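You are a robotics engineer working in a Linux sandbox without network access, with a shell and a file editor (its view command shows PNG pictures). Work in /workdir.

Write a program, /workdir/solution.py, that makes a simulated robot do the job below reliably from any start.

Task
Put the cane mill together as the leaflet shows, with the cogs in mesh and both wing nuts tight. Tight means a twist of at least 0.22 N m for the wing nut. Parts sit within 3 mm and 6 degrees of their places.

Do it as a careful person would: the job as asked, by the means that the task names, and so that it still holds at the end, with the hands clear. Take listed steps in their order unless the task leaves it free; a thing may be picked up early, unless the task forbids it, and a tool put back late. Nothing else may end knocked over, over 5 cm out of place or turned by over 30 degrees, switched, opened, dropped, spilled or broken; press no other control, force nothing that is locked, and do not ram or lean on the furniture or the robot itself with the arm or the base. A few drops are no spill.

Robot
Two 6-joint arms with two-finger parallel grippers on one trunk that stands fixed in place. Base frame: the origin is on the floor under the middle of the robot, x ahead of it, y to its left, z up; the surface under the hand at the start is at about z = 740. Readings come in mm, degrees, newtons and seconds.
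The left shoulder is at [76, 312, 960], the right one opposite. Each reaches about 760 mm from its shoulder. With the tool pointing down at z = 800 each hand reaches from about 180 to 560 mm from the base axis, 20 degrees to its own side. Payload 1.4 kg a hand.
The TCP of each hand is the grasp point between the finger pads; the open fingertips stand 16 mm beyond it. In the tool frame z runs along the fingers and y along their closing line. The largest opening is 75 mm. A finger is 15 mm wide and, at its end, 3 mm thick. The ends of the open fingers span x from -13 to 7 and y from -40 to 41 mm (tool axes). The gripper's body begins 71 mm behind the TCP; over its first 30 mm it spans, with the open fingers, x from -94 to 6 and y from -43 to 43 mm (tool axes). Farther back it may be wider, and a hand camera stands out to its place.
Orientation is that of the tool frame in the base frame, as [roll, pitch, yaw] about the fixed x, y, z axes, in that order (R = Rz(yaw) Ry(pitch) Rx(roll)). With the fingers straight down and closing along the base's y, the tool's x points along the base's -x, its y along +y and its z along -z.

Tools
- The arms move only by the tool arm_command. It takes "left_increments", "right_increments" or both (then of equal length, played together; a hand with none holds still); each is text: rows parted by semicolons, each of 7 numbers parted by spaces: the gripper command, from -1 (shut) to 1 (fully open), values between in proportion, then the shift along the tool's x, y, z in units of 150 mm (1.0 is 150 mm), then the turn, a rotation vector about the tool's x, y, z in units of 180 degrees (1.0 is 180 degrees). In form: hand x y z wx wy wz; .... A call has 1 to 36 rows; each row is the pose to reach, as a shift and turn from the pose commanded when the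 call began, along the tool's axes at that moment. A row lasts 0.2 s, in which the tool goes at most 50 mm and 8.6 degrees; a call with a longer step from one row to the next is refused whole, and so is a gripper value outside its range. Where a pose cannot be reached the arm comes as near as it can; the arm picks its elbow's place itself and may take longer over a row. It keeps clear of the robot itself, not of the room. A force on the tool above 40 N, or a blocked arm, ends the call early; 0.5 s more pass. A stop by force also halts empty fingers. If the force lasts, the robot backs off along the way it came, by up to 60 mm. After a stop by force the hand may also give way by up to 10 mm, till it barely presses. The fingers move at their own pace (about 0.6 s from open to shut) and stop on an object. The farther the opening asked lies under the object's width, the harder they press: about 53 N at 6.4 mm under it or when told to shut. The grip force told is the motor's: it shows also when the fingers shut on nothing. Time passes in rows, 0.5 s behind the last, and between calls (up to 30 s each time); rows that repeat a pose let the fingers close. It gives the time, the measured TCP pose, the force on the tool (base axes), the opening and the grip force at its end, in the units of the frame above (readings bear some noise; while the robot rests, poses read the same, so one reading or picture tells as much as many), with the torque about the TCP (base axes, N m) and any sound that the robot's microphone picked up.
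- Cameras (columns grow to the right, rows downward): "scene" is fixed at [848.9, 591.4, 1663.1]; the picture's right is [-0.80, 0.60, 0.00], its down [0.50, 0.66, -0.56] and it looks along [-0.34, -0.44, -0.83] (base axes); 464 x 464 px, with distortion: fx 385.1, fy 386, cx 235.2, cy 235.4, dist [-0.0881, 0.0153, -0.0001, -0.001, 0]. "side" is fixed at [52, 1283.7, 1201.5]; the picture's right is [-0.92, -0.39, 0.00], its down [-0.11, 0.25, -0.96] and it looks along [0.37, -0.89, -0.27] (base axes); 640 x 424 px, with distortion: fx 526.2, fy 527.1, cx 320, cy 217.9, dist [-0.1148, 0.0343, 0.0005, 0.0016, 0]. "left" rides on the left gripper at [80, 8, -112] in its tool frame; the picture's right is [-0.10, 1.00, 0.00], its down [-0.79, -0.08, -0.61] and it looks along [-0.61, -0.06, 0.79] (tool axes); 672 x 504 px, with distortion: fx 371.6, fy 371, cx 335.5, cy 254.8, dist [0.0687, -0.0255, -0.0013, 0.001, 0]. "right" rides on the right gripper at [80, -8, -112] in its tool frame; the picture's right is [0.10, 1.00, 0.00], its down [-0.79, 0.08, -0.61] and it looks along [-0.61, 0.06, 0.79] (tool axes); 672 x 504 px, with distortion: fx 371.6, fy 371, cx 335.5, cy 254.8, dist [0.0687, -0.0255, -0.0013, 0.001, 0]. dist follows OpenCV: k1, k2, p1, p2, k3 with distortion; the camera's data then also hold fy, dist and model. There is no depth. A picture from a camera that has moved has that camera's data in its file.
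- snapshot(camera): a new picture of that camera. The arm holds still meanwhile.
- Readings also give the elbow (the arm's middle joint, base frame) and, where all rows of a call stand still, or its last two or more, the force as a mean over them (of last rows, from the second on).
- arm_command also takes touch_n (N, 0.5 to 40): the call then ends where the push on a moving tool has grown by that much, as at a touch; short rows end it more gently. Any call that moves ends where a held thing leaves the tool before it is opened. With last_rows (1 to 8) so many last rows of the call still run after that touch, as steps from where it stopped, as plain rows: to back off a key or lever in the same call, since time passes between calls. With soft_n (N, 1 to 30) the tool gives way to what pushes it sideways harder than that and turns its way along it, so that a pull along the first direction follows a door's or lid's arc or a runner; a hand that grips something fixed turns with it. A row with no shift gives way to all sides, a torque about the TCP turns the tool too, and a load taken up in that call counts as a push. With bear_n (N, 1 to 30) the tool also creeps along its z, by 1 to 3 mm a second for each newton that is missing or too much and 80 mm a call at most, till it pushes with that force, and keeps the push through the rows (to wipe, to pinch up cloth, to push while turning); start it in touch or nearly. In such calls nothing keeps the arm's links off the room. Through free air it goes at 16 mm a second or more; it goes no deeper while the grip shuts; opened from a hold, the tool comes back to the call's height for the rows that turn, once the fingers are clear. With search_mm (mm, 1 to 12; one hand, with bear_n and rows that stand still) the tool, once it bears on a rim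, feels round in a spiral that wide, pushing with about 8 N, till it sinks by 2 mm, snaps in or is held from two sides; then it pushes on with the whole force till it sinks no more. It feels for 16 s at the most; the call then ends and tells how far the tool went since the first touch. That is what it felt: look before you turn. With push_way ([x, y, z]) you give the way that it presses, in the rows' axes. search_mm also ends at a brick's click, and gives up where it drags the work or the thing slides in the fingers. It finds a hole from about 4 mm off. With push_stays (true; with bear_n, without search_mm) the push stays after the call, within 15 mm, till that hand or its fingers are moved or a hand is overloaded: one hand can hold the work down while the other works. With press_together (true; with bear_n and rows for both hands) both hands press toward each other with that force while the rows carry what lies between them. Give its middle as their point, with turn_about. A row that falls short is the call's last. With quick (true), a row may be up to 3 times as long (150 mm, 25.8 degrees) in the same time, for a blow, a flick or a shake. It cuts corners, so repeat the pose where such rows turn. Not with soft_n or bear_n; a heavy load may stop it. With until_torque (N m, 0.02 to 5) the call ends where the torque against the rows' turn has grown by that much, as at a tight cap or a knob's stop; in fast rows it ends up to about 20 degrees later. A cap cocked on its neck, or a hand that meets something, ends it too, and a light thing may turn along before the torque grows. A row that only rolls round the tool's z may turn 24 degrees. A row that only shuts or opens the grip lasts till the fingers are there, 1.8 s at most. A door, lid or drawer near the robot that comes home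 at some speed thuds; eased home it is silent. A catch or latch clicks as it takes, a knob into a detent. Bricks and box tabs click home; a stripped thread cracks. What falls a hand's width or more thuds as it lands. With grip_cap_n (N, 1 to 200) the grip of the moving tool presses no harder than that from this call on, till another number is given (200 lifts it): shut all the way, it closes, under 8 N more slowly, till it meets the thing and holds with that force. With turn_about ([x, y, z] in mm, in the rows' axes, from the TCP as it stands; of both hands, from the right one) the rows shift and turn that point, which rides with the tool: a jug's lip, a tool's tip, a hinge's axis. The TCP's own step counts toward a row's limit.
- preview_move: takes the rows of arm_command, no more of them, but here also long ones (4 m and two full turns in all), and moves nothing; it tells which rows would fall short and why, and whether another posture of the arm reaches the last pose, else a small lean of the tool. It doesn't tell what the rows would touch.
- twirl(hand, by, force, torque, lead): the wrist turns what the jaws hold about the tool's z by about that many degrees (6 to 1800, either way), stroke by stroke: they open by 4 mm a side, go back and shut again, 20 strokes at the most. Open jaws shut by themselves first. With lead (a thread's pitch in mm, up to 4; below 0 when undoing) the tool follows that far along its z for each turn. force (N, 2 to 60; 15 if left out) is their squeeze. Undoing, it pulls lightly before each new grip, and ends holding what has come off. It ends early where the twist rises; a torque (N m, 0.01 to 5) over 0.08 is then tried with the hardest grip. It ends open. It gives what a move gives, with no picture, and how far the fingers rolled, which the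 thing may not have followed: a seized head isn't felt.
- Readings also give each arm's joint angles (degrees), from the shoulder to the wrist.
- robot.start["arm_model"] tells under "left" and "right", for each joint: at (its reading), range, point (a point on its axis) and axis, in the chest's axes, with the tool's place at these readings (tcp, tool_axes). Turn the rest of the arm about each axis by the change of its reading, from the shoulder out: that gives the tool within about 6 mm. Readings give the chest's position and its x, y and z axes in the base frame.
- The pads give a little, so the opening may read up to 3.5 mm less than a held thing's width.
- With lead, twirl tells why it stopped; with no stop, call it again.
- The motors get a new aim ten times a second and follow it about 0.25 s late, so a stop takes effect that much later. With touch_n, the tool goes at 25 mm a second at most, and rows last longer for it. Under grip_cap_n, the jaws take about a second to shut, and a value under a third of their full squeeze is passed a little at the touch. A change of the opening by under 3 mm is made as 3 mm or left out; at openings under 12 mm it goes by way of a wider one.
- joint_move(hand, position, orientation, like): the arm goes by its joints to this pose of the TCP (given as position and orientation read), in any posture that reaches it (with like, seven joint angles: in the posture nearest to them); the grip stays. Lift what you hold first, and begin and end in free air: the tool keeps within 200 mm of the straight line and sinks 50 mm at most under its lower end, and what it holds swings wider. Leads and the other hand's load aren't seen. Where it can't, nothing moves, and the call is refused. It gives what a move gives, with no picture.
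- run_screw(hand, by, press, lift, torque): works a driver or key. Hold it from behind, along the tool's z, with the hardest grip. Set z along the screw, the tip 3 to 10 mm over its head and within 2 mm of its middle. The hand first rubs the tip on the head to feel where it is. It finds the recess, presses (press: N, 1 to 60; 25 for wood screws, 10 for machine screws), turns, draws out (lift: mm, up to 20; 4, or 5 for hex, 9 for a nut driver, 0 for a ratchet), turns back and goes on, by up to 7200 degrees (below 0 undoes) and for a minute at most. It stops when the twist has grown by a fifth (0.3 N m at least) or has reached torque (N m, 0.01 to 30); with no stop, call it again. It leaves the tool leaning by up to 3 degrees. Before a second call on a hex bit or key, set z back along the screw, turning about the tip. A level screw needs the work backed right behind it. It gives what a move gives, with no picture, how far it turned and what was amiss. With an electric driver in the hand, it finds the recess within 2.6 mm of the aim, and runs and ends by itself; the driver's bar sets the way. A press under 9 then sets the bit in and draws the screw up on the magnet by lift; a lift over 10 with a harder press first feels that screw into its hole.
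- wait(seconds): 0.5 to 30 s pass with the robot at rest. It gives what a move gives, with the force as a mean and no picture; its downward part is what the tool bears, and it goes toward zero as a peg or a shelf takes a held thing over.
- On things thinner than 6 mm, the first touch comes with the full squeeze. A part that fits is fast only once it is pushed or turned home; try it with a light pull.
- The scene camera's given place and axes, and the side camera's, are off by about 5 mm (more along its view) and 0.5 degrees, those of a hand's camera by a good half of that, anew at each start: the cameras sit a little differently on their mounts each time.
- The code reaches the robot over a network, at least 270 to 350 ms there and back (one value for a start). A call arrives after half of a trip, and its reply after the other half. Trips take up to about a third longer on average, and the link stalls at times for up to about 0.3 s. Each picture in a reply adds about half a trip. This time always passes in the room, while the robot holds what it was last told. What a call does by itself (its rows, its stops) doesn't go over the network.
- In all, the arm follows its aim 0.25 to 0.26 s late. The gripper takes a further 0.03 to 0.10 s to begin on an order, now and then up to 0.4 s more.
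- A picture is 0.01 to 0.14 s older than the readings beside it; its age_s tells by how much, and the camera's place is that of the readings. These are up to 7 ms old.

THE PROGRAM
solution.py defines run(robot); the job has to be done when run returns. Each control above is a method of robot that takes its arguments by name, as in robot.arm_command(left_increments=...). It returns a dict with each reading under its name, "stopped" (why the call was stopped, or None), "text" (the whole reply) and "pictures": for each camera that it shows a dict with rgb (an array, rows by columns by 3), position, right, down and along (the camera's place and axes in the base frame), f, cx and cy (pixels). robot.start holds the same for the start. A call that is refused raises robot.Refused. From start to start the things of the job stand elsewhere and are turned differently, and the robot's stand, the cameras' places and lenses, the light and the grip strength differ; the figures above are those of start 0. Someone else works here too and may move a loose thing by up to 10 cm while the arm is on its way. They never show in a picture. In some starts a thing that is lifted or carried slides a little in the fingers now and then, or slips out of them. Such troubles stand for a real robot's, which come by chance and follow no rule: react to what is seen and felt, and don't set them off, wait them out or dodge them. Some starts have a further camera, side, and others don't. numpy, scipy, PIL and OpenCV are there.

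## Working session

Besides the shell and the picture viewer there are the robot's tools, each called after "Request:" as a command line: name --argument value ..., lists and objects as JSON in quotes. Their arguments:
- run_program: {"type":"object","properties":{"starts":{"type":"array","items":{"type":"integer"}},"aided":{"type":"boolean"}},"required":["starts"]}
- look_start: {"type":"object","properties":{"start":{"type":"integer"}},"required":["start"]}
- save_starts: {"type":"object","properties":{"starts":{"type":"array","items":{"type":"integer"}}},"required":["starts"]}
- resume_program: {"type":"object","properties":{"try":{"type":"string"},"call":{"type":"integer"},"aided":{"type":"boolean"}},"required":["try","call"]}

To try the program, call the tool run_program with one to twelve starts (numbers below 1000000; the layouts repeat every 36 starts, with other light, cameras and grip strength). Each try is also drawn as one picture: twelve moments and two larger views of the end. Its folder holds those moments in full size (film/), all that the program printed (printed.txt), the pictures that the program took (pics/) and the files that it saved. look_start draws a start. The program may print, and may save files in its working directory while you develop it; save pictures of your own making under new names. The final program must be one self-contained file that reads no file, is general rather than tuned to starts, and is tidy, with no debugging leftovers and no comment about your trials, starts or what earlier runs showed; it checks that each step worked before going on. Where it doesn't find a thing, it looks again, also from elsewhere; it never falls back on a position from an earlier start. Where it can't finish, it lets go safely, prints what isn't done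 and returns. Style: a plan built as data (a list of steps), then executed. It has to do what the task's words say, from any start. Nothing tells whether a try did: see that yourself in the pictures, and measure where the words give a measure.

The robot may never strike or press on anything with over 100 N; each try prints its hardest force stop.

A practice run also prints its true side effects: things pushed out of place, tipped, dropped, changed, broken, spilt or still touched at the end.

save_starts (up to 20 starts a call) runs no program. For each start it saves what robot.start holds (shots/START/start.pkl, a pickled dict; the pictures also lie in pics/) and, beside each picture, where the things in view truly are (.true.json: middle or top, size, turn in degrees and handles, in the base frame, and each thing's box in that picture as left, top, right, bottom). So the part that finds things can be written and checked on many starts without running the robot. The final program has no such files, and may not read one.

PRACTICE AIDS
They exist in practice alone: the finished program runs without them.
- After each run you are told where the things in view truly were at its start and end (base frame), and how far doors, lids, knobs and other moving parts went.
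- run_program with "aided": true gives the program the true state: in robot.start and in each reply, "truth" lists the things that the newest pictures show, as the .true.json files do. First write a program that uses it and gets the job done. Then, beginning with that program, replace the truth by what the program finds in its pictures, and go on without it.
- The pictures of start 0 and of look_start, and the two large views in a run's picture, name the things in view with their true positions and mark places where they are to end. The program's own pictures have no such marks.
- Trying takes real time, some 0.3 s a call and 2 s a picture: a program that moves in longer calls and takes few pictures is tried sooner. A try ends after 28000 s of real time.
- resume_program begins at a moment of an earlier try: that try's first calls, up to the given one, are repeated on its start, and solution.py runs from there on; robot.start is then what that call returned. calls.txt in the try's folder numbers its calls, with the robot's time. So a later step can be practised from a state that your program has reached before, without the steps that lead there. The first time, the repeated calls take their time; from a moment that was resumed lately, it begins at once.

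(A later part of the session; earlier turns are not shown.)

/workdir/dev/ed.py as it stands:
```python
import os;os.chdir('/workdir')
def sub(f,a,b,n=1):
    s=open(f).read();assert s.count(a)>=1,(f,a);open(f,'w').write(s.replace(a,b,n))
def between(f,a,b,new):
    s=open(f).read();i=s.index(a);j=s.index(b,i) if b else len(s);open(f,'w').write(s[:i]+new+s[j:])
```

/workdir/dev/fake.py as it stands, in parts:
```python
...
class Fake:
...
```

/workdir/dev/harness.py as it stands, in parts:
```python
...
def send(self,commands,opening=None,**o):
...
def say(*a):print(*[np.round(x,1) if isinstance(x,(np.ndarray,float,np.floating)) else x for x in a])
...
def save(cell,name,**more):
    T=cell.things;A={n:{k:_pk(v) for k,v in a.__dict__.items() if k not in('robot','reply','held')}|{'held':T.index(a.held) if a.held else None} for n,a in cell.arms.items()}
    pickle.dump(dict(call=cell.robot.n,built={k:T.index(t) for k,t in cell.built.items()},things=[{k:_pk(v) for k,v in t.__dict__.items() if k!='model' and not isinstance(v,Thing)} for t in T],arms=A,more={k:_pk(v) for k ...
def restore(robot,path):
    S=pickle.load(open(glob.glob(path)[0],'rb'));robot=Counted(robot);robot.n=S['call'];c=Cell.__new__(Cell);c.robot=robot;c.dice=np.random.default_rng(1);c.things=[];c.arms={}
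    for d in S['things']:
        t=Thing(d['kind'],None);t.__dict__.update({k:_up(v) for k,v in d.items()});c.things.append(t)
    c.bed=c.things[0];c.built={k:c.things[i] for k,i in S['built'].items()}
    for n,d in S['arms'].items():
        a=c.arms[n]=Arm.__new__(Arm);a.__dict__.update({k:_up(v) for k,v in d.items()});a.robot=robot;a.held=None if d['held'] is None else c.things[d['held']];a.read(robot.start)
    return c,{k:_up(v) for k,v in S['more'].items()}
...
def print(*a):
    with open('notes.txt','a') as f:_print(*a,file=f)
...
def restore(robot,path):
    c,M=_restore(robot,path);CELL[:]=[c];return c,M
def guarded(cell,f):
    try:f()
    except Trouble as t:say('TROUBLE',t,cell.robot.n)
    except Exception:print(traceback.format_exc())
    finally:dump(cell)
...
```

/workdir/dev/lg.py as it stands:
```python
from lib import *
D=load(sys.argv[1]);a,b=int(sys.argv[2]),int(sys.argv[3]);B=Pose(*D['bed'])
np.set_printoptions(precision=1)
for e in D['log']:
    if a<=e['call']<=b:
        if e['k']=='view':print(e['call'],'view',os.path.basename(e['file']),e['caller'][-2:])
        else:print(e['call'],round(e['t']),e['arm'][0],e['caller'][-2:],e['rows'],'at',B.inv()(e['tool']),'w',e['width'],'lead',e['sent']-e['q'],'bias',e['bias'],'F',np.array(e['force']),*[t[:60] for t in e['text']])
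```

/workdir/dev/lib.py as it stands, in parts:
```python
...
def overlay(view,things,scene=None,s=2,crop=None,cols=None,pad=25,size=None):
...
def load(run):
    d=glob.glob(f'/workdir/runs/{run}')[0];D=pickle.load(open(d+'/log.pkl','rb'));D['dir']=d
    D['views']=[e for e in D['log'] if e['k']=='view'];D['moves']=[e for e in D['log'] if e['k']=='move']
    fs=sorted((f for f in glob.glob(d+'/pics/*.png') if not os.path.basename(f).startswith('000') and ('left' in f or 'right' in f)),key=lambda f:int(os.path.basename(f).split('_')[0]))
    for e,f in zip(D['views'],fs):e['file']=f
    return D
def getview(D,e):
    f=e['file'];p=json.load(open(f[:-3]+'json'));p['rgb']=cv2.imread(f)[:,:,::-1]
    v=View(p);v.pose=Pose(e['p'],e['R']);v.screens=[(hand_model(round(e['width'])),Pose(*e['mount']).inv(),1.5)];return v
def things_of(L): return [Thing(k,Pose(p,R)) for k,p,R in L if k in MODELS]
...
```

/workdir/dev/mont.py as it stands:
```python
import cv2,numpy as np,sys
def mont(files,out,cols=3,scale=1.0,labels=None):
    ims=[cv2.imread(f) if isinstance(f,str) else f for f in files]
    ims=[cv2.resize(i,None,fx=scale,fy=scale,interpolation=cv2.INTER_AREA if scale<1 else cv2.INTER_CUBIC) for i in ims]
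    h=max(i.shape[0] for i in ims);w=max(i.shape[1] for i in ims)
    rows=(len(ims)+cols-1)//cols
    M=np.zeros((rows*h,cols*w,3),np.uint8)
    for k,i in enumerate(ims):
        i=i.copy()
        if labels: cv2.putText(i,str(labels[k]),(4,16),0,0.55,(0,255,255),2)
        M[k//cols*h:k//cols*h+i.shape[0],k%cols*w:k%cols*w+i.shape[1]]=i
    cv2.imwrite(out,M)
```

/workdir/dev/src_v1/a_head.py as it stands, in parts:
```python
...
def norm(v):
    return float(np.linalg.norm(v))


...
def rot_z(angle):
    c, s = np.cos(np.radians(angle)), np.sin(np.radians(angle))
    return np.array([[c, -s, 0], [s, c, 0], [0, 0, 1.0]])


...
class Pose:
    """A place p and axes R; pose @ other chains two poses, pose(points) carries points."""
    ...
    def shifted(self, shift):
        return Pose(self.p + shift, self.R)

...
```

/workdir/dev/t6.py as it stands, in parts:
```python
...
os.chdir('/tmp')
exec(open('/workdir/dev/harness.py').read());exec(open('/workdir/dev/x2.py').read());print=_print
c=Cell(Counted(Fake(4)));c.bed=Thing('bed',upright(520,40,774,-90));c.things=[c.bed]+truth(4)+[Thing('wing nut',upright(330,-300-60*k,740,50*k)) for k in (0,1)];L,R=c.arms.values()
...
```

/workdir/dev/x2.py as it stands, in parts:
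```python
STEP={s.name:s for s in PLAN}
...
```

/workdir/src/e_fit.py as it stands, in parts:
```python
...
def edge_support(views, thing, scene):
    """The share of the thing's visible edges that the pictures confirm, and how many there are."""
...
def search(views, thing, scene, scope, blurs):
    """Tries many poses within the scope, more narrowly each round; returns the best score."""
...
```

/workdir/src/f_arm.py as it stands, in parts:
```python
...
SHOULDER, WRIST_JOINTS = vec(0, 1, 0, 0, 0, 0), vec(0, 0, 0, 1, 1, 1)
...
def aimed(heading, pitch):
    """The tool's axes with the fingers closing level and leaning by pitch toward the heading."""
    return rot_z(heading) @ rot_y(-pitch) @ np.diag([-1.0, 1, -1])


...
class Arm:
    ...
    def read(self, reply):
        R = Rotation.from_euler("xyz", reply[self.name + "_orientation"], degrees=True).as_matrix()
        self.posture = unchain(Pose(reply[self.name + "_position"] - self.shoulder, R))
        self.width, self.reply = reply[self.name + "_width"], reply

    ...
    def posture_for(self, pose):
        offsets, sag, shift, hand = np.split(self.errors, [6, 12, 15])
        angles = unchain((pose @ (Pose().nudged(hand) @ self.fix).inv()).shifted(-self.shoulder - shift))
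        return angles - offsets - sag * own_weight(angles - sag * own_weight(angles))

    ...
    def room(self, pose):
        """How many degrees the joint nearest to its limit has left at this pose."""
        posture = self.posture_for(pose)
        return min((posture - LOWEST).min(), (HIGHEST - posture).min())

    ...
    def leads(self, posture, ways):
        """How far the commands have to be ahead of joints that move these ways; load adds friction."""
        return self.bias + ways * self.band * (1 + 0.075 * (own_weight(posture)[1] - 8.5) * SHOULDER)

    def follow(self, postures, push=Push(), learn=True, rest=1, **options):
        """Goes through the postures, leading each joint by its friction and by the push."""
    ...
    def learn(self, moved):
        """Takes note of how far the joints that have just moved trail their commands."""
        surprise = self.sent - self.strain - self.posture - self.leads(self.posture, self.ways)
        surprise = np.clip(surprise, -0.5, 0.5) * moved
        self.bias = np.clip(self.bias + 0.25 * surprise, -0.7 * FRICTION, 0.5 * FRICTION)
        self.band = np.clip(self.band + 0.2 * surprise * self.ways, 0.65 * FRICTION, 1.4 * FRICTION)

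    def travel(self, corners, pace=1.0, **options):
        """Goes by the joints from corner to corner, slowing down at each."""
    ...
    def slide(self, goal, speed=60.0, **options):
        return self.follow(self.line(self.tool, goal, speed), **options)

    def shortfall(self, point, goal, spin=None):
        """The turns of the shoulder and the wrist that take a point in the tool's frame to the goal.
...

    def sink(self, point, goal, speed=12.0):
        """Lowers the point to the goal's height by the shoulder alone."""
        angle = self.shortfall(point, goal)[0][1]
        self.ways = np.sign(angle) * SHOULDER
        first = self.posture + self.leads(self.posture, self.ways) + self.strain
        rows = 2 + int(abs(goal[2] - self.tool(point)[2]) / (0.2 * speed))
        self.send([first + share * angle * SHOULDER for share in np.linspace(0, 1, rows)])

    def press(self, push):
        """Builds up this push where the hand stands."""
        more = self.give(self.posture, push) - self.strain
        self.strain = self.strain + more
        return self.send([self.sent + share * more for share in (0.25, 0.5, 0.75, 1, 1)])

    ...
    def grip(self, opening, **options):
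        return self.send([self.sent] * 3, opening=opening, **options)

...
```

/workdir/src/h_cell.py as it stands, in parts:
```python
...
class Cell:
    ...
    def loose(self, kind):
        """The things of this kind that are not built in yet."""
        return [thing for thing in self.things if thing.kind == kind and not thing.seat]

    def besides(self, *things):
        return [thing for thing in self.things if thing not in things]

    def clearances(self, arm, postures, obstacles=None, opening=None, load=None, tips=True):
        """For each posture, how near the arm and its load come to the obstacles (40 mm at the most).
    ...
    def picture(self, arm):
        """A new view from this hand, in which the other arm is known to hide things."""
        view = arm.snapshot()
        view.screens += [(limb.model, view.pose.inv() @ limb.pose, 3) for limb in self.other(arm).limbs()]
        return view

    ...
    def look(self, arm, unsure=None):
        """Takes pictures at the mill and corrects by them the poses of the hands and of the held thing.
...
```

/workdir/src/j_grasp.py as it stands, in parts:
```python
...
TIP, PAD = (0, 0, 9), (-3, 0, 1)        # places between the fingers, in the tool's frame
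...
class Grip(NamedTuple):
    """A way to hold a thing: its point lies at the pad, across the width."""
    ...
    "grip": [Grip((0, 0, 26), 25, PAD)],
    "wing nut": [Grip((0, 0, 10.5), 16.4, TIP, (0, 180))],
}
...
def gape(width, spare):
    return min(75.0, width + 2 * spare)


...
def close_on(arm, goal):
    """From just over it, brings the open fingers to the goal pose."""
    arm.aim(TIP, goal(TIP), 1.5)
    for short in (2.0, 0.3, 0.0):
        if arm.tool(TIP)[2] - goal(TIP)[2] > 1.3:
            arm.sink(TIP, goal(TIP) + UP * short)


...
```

```bash
cd /workdir; for s in 13 33 4 30 9; do echo == $s; cut -c1-190 runs/021_start$s/notes.txt; done
```

```text
== 13
    47 126 took 15.6
    51 136 staged [-2.5  0.9 31.3] [-0.  -0.6 -0.1] F [-4.  -1.4 -1.1]
    54 140 looked [-0.6 -1.1 10.5] [-0.6 -0.3  0.1] F [4.8 1.8 0.6]
    56 147 aimed 0.6 [0.4 0.2 9.3] [-0.2 -0.8 -0.1] F [-1.4 -1.  -1.3]
    57 148 sunk [ 0.1 -0.9  5. ] [-0.7 -1.1 -0.1] F [-0.8 -0.6  0.9]
    58 150 pressed [ 0.2 -1.6 -2.5] [-1.5 -1.  -0. ] F [-0.8  0.5  3.8]
    60 150 looked [ 0.9 -0.3  0. ] [-0.9 -0.6  0.3] F [-0.8  0.5  3.8]
    61 155 turned [ 0.5 -0.9  1.4] [ -0.8  -0.4 -49.2] F [3.3 1.2 4.9] [ -7. -11.   5.]
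    62 159 turned [ 1.4 -2.4  0.9] [ -0.8  -0.9 -98.8] F [-2.7 -2.6  4.2] [-2.  3.  8.]
      stopped it fell short []
      stopped it fell short []
   68 free [112.8  -2.2 108.9] yaw -13.3 tilt 2.6 [np.float64(0.34), np.float64(0.22)]
      stopped it fell short []
      stopped it fell short []
   74 over [111.8  -1.7 108. ] yaw -15.1 tilt 0.6 [np.float64(0.6), np.float64(0.36)]
    76 175 regripped 16.0 [-0.2 -1.7 -0. ] [   0.    -0.7 -100.1] F [-1.  -0.7 -0.1]
Traceback (most recent call last):
  File "<string>", line 77, in guarded
  File "solution.py", line 6, in f
    if s in (13,33):nut_test(cell)
                    ~~~~~~~~^^^^^^
  File "<string>", line 27, in nut_test
  File "<string>", line 23, in orbit
  File "/workdir/src/f_arm.py", line 181, in follow
    stopped = self.send(commands + commands[-1:] * rest, **options)
  File "<string>", line 6, in send
  File "/workdir/src/f_arm.py", line 147, in send
    self.get_in_step("is now the measured one" in reply["text"])
    ~~~~~~~~~~~~~~~~^^^^^^^^^^^^^^^^^^^^^^^^^^^^^^^^^^^^^^^^^^^^
  File "/workdir/src/f_arm.py", line 160, in get_in_step
    self.read(self.robot.joint_move(
              ~~~~~~~~~~~~~~~~~~~~~^
  File "<string>", line 26, in g
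Refused: it found no way there; nothing moved

real 264 cpu 39 MB 330
== 33
    45 124 took 15.8
    50 141 staged [ 3.1  0.9 28.5] [-0.6 -0.5 -1.1] F [-4.6 -1.1 -2. ]
    53 144 looked [ 0.9  1.  10.5] [-0.2 -0.1 -0.2] F [4.7 1.2 0.6]
    56 154 aimed 0.8 [0.2 1.1 9.6] [-0.5  0.7 -0.1] F [1.8 0.5 0.5]
    57 156 sunk [0.3 0.6 5. ] [-1.   0.5 -0.1] F [-0.6 -0.1  0.5]
    58 158 pressed [0.7 0.1 3.5] [-1.1  0.3 -0.2] F [-3.2 -1.1  4.2]
    60 158 looked [-1.7 -0.4  6.6] [-0.9  0.5 -0.1] F [-3.2 -1.1  4.2]
    61 163 turned [ 0.1 -1.4  2. ] [ -0.9  -0.  -49.9] F [4.3 1.4 2.1] [-2.  5.  7.]
    62 167 turned [-0.  -1.9  0.4] [ -0.8  -0.  -99.5] F [-2.  -1.3  3. ] [ 3. -4.  9.]
   66 free [111.7  -1.  108.5] yaw -14.1 tilt 1.2 [np.float64(0.61), np.float64(0.65)]
   70 over [111.8  -0.5 108.2] yaw -13.7 tilt 0.8 [np.float64(0.58), np.float64(0.49)]
      stopped stopped in row 3 (right hand): the force on the tool passed its limit at 40 N (the reading []
    74 184 regripped 3.8 [-0.2 -0.5  0.2] [ -0.5  -0.7 -98.7] F [0.1 0.4 2.6]
      stopped it fell short []
    76 188 turned [-2.1  0.9 -0.3] [  -2.1    2.2 -139. ] F [2.3 1.2 7.7] [  1.  18. -10.]
      stopped it fell short []
    78 190 turned [-1.9  1.2  0.1] [  -2.4    5.4 -144.2] F [1.6 1.1 6.9] [-9. 28. -3.]
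Traceback (most recent call last):
  File "<string>", line 77, in guarded
  File "solution.py", line 6, in f
    if s in (13,33):nut_test(cell)
                    ~~~~~~~~^^^^^^
  File "<string>", line 28, in nut_test
  File "/workdir/src/f_arm.py", line 255, in slacken
    return self.send([self.posture + self.bias + self.strain] * 3, opening=opening)
           ~~~~~~~~~^^^^^^^^^^^^^^^^^^^^^^^^^^^^^^^^^^^^^^^^^^^^^^^^^^^^^^^^^^^^^^^
  File "<string>", line 6, in send
  File "/workdir/src/f_arm.py", line 147, in send
    self.get_in_step("is now the measured one" in reply["text"])
    ~~~~~~~~~~~~~~~~^^^^^^^^^^^^^^^^^^^^^^^^^^^^^^^^^^^^^^^^^^^^
  File "/workdir/src/f_arm.py", line 160, in get_in_step
    self.read(self.robot.joint_move(
              ~~~~~~~~~~~~~~~~~~~~~^
  File "<string>", line 26, in g
Refused: it found no way there; nothing moved

real 272 cpu 37 MB 328
== 4
strainer cost 4.5 lean [ 3.2  2.8 -9.1] (0, 0, 18)
    47 129 took 42.8 [-1.2  0.3 -1.8] [ 0.5 -0.1 -0.3]
    51 143 staged [ 1.6  0.3 25.3] [ 2.2  1.5 -0.2] F [-3.4 -3.4  0.5]
    54 147 looked [ 0.5 -0.7 18.8] [-1.9 -1.4 -0.2] F [-3.3 -4.4 -0.9]
    57 157 aimed 0.5 3.0 [-3.6  4.4 27.9] [-1.1 -0.3 -0.2] F [-2.5 -2.2 -0.5]
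    58 160 sunk [1.1 0.2 6.7] [-2.6 -1.9 -0.4] F [-2.2 -3.1  0. ]
    59 162 pressed [ 2.4 -0.1  1.3] [-2.8 -2.4 -0.4] F [-1.4  0.2  6.9]
    63 166 left [-0.2 -0.3 -1.1 -0.3  0.4 -0. ] 0.8 115.4 0.5 63.6
left_lower_bush cost 3.6 lean [ 1.6 -0.6 -9.8] (0, 0, 17)
    72 190 took 26.4 [ 0.4 -0.2 -1.5] [1.2 0.3 1.2]
    79 212 staged [ -0.7 -22.3  45.2] [ 0.5 -0.   0. ] F [-4.8  0.9 -1.9]
    83 218 looked [-0.5 -1.3 21.2] [ 0.1 -0.   0.1] F [-0.2 -0.5 -1.8]
    85 226 aimed 0.1 2.0 [ 1.4  3.1 21. ] [ 1.1 -0.1 -0. ] F [-1.2  1.4 -1. ]
    86 228 sunk [ 0.7 -1.3  7.8] [-0.2  0.4 -0.1] F [0.1 0.3 0.4]
    87 230 pressed [-0.7 -1.9 -0.9] [-0.5  0.5  0. ] F [-0.5  0.9  5.2]
    91 233 left [-0.3  0.3  0.8  0.6  0.2 -0. ] 0.6 70.8 0.4 53.0
middle_lower_bush cost 4.3 lean [ 2.3 -1.2 -9.7] (0, 0, 17)
    103 264 took 26.7 [-0.1  0.  -2.1] [1.3 0.4 0.7]
    108 282 staged [-2.9 -1.9 30.6] [-0.  -0.3  0.9] F [-4.2  2.   0.3]
    111 286 looked [-1.8 -0.5 20.4] [-0.5  0.2  0.2] F [-3.9  2.6 -0.5]
    112 290 aimed 0.7 3.0 [ 0.7  1.9 19.1] [-0.1 -0.5  0.2] F [-2.2  1.8 -1.2]
    113 293 sunk [-1.  -0.1  7.6] [-1.1 -0.   0.2] F [-2.1  1.2 -0.3]
    114 295 pressed [-1.3 -0.6  1. ] [-1.2  0.1  0.2] F [ 0.9 -1.   5.2]
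    118 298 left [-0.5  0.2  1.1  0.4  0.3  0. ] 0.5 71.4 0.5 68.4
real 450 cpu 54 MB 327
== 30
right_post cost 11.7 lean [ 7.7  0.  -6.4] (0, 0, 56)
    46 122 took 29.5 [-1.2 -0.3 -1.5] [-0.   1.8  3. ]
    51 136 staged [ -1.7   4.1 139.2] [ 0.6 -0.1 -0.5] F [-1.7  1.  -0.1]
    54 140 looked [ -1.8  -0.7 118.7] [-0.1  0.4 -0.2] F [-0.2  0.5  0.1]
    57 150 aimed 0.3 0.0 [ -0.    0.  116.9] [-0.  -0.5  0.2] F [ 1.7 -2.4 -0.2]
    58 151 sunk [ -1.4   0.4 112.8] [-0.1 -0.3  0.4] F [-1.3  1.   0.6]
    59 153 pressed [-1.9 -1.  98. ] [-1.   0.8  0.3] F [ 1.8 -0.8  1.5]
    60 157 home [-0.3 -1.6 -1.2] [ 0.1  0.7 -0.3] F [-1.3  1.4  7.7]
    64 161 left [ 0.5  0.7 -0.8 -0.1  0.3  1.2] 0.6 79.0 0.0 0.0
left_post cost 5.4 lean [ 4.2  0.  -9.1] (0, 0, 56)
    75 187 took 29.5 [-0.7  0.  -2.3] [-0.7  0.   1.1]
    78 192 staged [ -1.4  -1.8 136.9] [ 0.2  0.2 -0.5] F [-2.6  1.7 -1. ]
    81 196 looked [  0.5   0.1 125.2] [-0.4 -0.2 -0.2] F [-0.9  0.6  0.1]
    83 202 aimed 0.4 0.0 [  0.1   1.4 124.6] [-0.2 -0.4 -0.2] F [-0.7 -0.3 -0.8]
    84 205 sunk [ -0.1   0.3 114.1] [-1.4  0.  -0.3] F [-0.4  0.3 -0.5]
    85 207 pressed [-1.1 -0.7 98.7] [-2.9  0.7 -0.1] F [ 0.2 -0.7  0.6]
    86 210 home [-1.8 -1.1 -0.9] [-0.8  0.5 -0. ] F [-0.7  0.5  7.9]
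    90 214 left [ 0.   0.9 -0.4  0.1 -0.4  0.4] 0.8 97.0 0.6 101.2
Traceback (most recent call last):
  File "<string>", line 77, in guarded
  File "solution.py", line 8, in f
    for step in PLAN[:3] if s==4 else [PLAN[4],PLAN[5],PLAN[10]] if s in(30,3) else [PLAN[3],PLAN[6],PLAN[9]]:do(cell,step.name)
                                                                                                              ~~^^^^^^^^^^^^^^^^
  File "<string>", line 8, in do
AttributeError: 'NoneType' object has no attribute 'cost'

real 316 cpu 38 MB 306
== 9
right_lower_bush cost 5.9 lean [ 4.  -1.5 -9.1] (0, 0, 17)
TROUBLE the bush has slipped out of the fingers 45
real 185 cpu 39 MB 323
```

```bash
cd /workdir/dev; python3 lg.py 021_start9 37 46 | cut -c1-220; python3 lg.py 021_start33 63 74 | cut -c1-260; python3 - <<'E'
from lib import *
ims=[]
for run,calls in (('021_start9',(36,38)),('021_start33',(59,60,65,66,69,70))):
    D=load(run)
    for c in calls:
        e=min(D['views'],key=lambda e:abs(e['call']-c));v=getview(D,e);T=[t for t in things_of(e['things'] or []) if t.kind!='bed']
        im=overlay(v,T,crop='auto',size=330,pad=40) if T else cv2.resize(v.rgb[:,:,::-1],(330,330));ims.append(im[:330,:330])
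mont(ims,'m0.png',4)
E
```

```text
37 107 l ['slide', 'follow'] 6 at [-339.5  -76.8   17.5] w 43.9 lead [-0.3  0.9  0.9 -0.8  0.7 -0.4] bias [-0.  -0.2 -0.  -0.1 -0.   0.1] F [0.2 0.5 1.3]
38 view 050_left.png ['take', 'picture']
39 110 l ['slide', 'follow'] 5 at [-339.1  -79.2    1.7] w 43.9 lead [-0.3  0.8  0.7 -0.7  0.6 -0.5] bias [-0.  -0.2 -0.  -0.1 -0.   0.1] F [-0.1  0.3  0.9]
40 112 l ['close_on', 'aim'] 9 at [-341.3  -73.8    3.5] w 43.9 lead [-0.1 -0.2 -0.2 -0.1  0.1  0.2] bias [-0.  -0.2 -0.1 -0.1 -0.   0.1] F [0.9 0.4 0.7]
41 114 l ['close_on', 'sink'] 5 at [-340.9  -77.    -3. ] w 43.9 lead [-0.1  1.1 -0.1 -0.1 -0.1  0.1] bias [-0.  -0.2 -0.1 -0.1 -0.   0.1] F [-0.8  0.7  0.7]
42 116 l ['close_on', 'sink'] 3 at [-340.8  -78.    -4.8] w 43.9 lead [-0.   1.2 -0.1 -0.1  0.   0.2] bias [-0.  -0.2 -0.1 -0.1 -0.   0.1] F [-0.6 -0.6  0.9]
43 117 l ['close_on', 'sink'] 3 at [-340.9  -78.2   -5.2] w 43.9 lead [-0.   1.2 -0.  -0.2 -0.   0.1] bias [-0.  -0.2 -0.1 -0.1 -0.   0.1] F [ 0.  -0.8  0.8]
44 119 l ['take', 'grip'] 3 at [-340.7  -78.4   -5.3] w 26.7 lead [-0.   1.2 -0.1 -0.1 -0.   0.1] bias [-0.  -0.2 -0.1 -0.1 -0.   0.1] F [-1.2 -0.3  1.7]
63 168 r ['nut_test', 'slacken'] 3 at [112.7  -6.3 126.9] w 31.8 lead [ 0.2 -0.4  0.1 -0.5  0.  -0.1] bias [ 0.  -0.3  0.1 -0.3 -0.  -0. ] F [1.2 0.8 0.7]
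64 171 r ['slide', 'follow'] 7 at [112.9  -7.5 152.2] w 31.8 lead [ 0.1 -1.6 -1.3  0.8 -0.  -0.1] bias [ 0.  -0.3  0.1 -0.3 -0.  -0. ] F [ 0.1 -0.2 -1.3]
65 view 084_right.png ['look', 'picture']
66 view 085_left.png ['look', 'picture']
67 174 r ['orbit', 'follow'] 4 at [112.3  -6.7 147.6] w 31.8 lead [ 0.3  1.  -0.7  0.5  0.9  0.7] bias [ 0.  -0.3  0.1 -0.3 -0.  -0. ] F [-2.7 -1.6 -0.8]
68 175 r ['slide', 'follow'] 4 at [110.3  -4.6 136.7] w 31.8 lead [ 0.3 -2.   1.  -0.9  0.7  0.6] bias [ 0.  -0.3  0.1 -0.3 -0.  -0. ] F [3.2 1.6 0.4]
69 view 088_right.png ['look', 'picture']
70 view 090_left.png ['look', 'picture']
71 179 r ['close_on', 'sink'] 5 at [111.6  -4.3 131.8] w 31.8 lead [ 0.1  1.5 -0.1 -0.2  0.   0. ] bias [ 0.  -0.3  0.1 -0.3 -0.  -0. ] F [-2.  -1.1  0.4]
72 181 r ['close_on', 'sink'] 4 at [111.6  -4.6 130.3] w 31.8 lead [ 0.   1.3  0.3 -0.5 -0.  -0. ] bias [ 0.  -0.3  0.1 -0.3 -0.  -0. ] F [-1.1 -0.9  0.6]
73 182 r ['close_on', 'sink'] 3 at [112.3  -4.5 128.9] w 31.8 lead [ 0.1  1.4 -0.1 -0.1  0.1  0. ] bias [ 0.  -0.3  0.1 -0.3 -0.  -0. ] F [-1.5 -0.8  0. ]
74 184 r ['nut_test', 'grip'] 3 at [110.7  -9.1 132.1] w 3.8 lead [0. 0. 0. 0. 0. 0.] bias [ 0.  -0.3  0.1 -0.3 -0.  -0. ] F [-2.5 -1.3  1.3] stops so far: 1, the hardest at 40 N stopped in row 3 (right hand): the force on the tool passed 
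```

View /workdir/dev/m0.png

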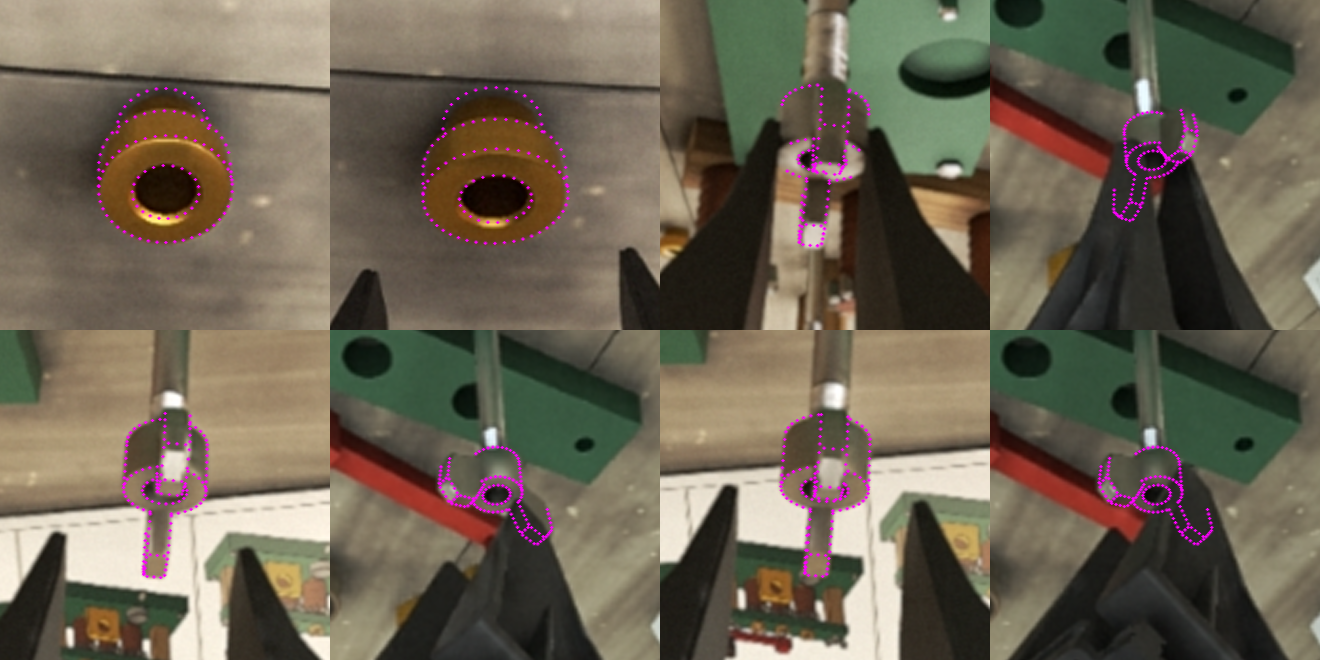

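```bash
cd /workdir/dev; python3 - <<'E'
from ed import *
f='src/f_arm.py'
between(f,'    def sink(','    def press(','''    def sink(self, point, goal, speed=12.0, free=False):
        """Lowers the point to the goal's height by the shoulder alone; free says that it will touch nothing."""
        angle = self.shortfall(point, goal)[0][1]
        again, self.ways = (self.ways == np.sign(angle) * SHOULDER).all(), np.sign(angle) * SHOULDER
        first = self.sent if again else self.posture + self.leads(self.posture, self.ways) + self.strain
        rows = 2 + int(abs(goal[2] - self.tool(point)[2]) / (0.2 * speed))
        self.send([first + share * angle * SHOULDER for share in np.linspace(0, 1, rows)])
        self.learn(SHOULDER * free)

''')
sub('src/j_grasp.py','arm.sink(TIP, goal(TIP) + UP * short)','arm.sink(TIP, goal(TIP) + UP * short, free=short > 1)')
E
cat > t7.py <<'E'
from fake import *
exec(open('/workdir/dev/harness.py').read());exec(open('/workdir/dev/x2.py').read());print=_print
c,M=restore(Fake(30),'../runs/021_start30/cp_left_post.pkl');L,R=c.arms.values()
b=c.loose('beam')[0];print([(t.kind,t.pose.p.round()) for t in c.things if t.pose.p[1]<0])
def table(t,arm,grip,hd,place,pitches,rise):
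    o=[]
    for p in pitches:
        tool=grip.tool(hd,p);W=place@tool;room=min(arm.room(W.shifted(UP*h)) for h in(0,rise))
        g=[(c.clearances(arm,[arm.posture_for(W)],[x],gape(grip.width,8),tips=False)[0],x.kind) for x in c.besides(t)]
        o.append('p%d r%.0f %.0f %s'%(p,room,*min(g)))
    print(grip.point,hd,' | '.join(o))
for x in(-40,-55,-70,-85):table(b,R,Grip((x,0,11),44,TIP),0,b.pose,(35,40,45,50),50)
for x in(40,55,70,85):table(b,R,Grip((x,0,11),44,TIP),180,c.bed.pose@STEP['beam'].place,(35,40,45,50),74)
E
python3 t7.py
cat > ../solution.py <<'E'
exec(open('/workdir/dev/lib.py').read());exec(open('/workdir/dev/harness.py').read());exec(open('/workdir/dev/x2.py').read())
def run(robot):
    cell,M=restore(robot,'/workdir/runs/021_start33/cp_nut_0.pkl');arm=cell.arms['right'];B=cell.bed.pose;nut=min(cell.loose('wing nut'),key=lambda t:norm(t.pose.p-M['goal'].p));END=vec(0,0,15.5)
    def see(w):
        start=nut.pose;V=[cell.picture(a) for a in cell.arms.values()];F=[]
        for yaw in range(0,180,30):
            nut.pose=Pose(start.p,rot_z(yaw));F.append((search(V,nut,cell.things,np.c_[loose(1.5,1.5,4,0,0,16)],(6,4,2)),nut.pose))
        nut.pose=max(F,key=lambda f:f[0])[1]
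        V=cell.look(arm,{nut:loose(1,1,3,.5,.5,5)});say('  ',cell.robot.n,w,B.inv()(nut.pose.p),'yaw',nut.pose.yaw,'tilt',nut.pose.tilt,[round(float(edge_support([v],nut,cell.things)[0]),2) for v in V])
    def f():
        R=aimed(26,28)
        def at(a,h):return Pose(B((112,0,0))*(1,1,0)+UP*nut.pose.p[2]+rot_z(a)@vec(17,0,h)-R@END,R)
        arm.travel([arm.posture_for(at(nut.pose.yaw+90,45))],opening=24,rest=2);see('first')
        for turns in (1,2,2,2,2):
            a=nut.pose.yaw+90;arm.slide(at(a,30),40,opening=0,rest=3);arm.slide(at(a,11),30,learn=False);say('    in',arm.tool.p-at(a,11).p)
            for k in range(turns*2):
                arm.follow([arm.posture_for(at(a-180*(k+(i+1)/8),11)) for i in range(8)],learn=False,rest=0);say('    half',arm.tool.p-at(a-180*(k+1),11).p,np.array(arm.reply['right_wrist_force']),arm.reply.get('heard'))
            arm.slide(at(a+20,11),30,learn=False);arm.slide(at(a+20,40),40,learn=False);arm.slide(at(0,42).shifted((-17,0,0)),40,opening=40,rest=2);see(turns);save(cell,f'spun{cell.robot.n}',**M)
    guarded(cell,f)
E
```

```text
[('post', array([517., -66., 773.])), ('beam', array([ 556., -148.,  740.])), ('guide', array([ 714., -245.,  736.])), ('crank', array([ 506., -267.,  738.])), ('grip', array([ 679., -368.,  739.])), ('strainer', array([ 497., -367.,  738.])), ('wing nut', array([ 437., -296.,  740.])), ('wing nut', array([ 394., -238.,  740.]))]
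(-40, 0, 11) 0 p35 r-47 4 bed | p40 r-48 6 bed | p45 r-50 8 bed | p50 r-51 9 wing nut
(-55, 0, 11) 0 p35 r-47 4 bed | p40 r-49 6 bed | p45 r-50 8 bed | p50 r-51 9 wing nut
(-70, 0, 11) 0 p35 r-48 3 bed | p40 r-49 5 bed | p45 r-50 9 bed | p50 r-52 7 wing nut
(-85, 0, 11) 0 p35 r-48 3 bed | p40 r-49 5 bed | p45 r-51 9 bed | p50 r-52 7 wing nut
(40, 0, 11) 180 p35 r-19 33 post | p40 r-9 31 post | p45 r7 29 post | p50 r17 26 bed
(55, 0, 11) 180 p35 r-19 24 post | p40 r-1 23 post | p45 r10 22 post | p50 r19 20 post
(70, 0, 11) 180 p35 r-19 17 post | p40 r4 17 post | p45 r13 17 post | p50 r21 17 post
(85, 0, 11) 180 p35 r-5 14 post | p40 r7 15 post | p45 r15 15 post | p50 r22 14 post
```

Request:
resume_program --try "021_start33" --call 66

```text
start 33: the program ran to its end; ended at 291 s after 68 calls; force stops 0; side effects: none; picture: runs/022_start33/film.png
truly, at the start (base frame, mm): brass bush middle [381.0, 360.0, 749.0], turned -115.0 degrees; brass bush middle [478.0, 365.0, 749.0], turned -66.0 degrees; brass bush middle [629.0, 372.0, 749.0], turned -102.0 degrees; brass bush middle [351.0, 434.0, 749.0], turned -58.0 degrees; brass bush middle [436.0, 442.0, 749.0], turned -121.0 degrees; brass bush middle [679.0, 414.0, 749.0], turned -90.0 degrees; long drive roller middle [485.0, 250.0, 819.0], turned -106.0 degrees; side roller middle [400.0, 274.0, 803.0], turned -106.0 degrees; side roller middle [570.0, 226.0, 803.0], turned -106.0 degrees; mill post middle [516.0, 527.0, 781.0], turned -119.0 degrees; mill post middle [509.0, 435.0, 781.0], turned -80.0 degrees; green top beam middle [513.0, -162.0, 749.0], turned -3.0 degrees; cane guide middle [618.0, -322.0, 771.0], turned -116.0 degrees; juice strainer middle [533.0,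 -335.0, 752.0], turned -121.0 degrees; red crank middle [558.0, -237.0, 761.0], turned -15.0 degrees; crank grip middle [474.0, -313.0, 763.0], turned -95.0 degrees
truly, at the end (base frame, mm): brass bush middle [381.0, 360.0, 749.0], turned -115.0 degrees; brass bush middle [478.0, 365.0, 749.0], turned -66.0 degrees; brass bush middle [629.0, 372.0, 749.0], turned -102.0 degrees; brass bush middle [351.0, 434.0, 749.0], turned -58.0 degrees; brass bush middle [436.0, 442.0, 749.0], turned -121.0 degrees; brass bush middle [679.0, 414.0, 749.0], turned -90.0 degrees; long drive roller middle [485.0, 250.0, 819.0], turned -106.0 degrees; side roller middle [400.0, 274.0, 803.0], turned -106.0 degrees; side roller middle [570.0, 226.0, 803.0], turned -106.0 degrees; mill post middle [516.0, 527.0, 781.0], turned -119.0 degrees; mill post middle [509.0, 435.0, 781.0], turned -80.0 degrees; green top beam middle [513.0, -162.0, 749.0], turned -3.0 degrees; cane guide middle [618.0, -322.0, 771.0], turned -116.0 degrees; juice strainer middle [533.0, -335.0, 752.0], turned -121.0 degrees; red crank middle [558.0, -237.0, 761.0], turned -15.0 degrees; crank grip middle [474.0, -313.0, 763.0], turned -95.0 degrees
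```

```bash
cd /workdir; cut -c1-190 runs/022_start33/notes.txt
```

```text
   71 first [113.1  -2.1 109.3] yaw 166.7 tilt 0.1 [0.62, 0.37]
    in [-1.2  1.1  1. ]
    half [-12.8 -14.9  -4.8] [-5.4 -3.8 -0.6] None
    half [-1.8  2.  -0.1] [3.  1.  1.4] None
   82 1 [112.2  -0.4 106.9] yaw 158.8 tilt 0.2 [0.67, 0.59]
    in [-0.   1.   2.2]
    half [-15.1  -8.7  -3.4] [-6.1 -2.5  0.8] None
    half [-1.2  4.2  0.9] [3.7 0.9 0.3] None
    half [-10.7  -2.8  -1.6] [-6.  -2.8 -0.2] None
    half [-1.9  7.4  2.2] [3.5 2.1 1.1] None
   95 2 [112.1  -0.2 106.5] yaw 63.9 tilt 0.0 [0.62, 0.66]
    in [-1.   0.3 -1.7]
    half [-2.3 18.3  0.7] [2.9 5.6 0.6] None
    half [ 2.4 -1.7  0.4] [-2.7 -2.3 -1. ] None
    half [-0.5 15.9  1.9] [3.1 4.8 0.2] None
    half [  0.3 -14.5  -0.7] [-3.5 -4.5  0.1] None
   108 2 [112.2   0.  106.2] yaw 11.7 tilt 0.1 [0.58, 0.56]
    in [-0.1  0.6  0. ]
    half [2.3 6.  3. ] [3.6 1.4 0.1] None
    half [ -3.8 -16.9  -1.7] [-4.9 -3.8 -0.1] None
    half [-2.7  2.  -0.9] [ 3.5  2.2 -0.1] None
    half [-10.2 -18.   -1. ] [-5.4 -4.8  2.5] None
   121 2 [112.1  -0.  106.1] yaw 172.7 tilt 0.0 [0.62, 0.56]
    in [ 1.5 -0.   2.3]
    half [-12.6 -16.   -1.8] [-4.6 -3.8  0. ] None
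    half [0.1 0.7 0.5] [3.3 0.6 0.5] None
    half [-12.8 -12.6  -2.7] [-6.4 -3.8  0.5] None
    half [-1.8  1.7 -0.5] [4.3 1.3 0.3] None
   134 2 [112.1  -0.2 106. ] yaw 131.9 tilt 0.1 [0.61, 0.57]
real 290 cpu 7 MB 231
```

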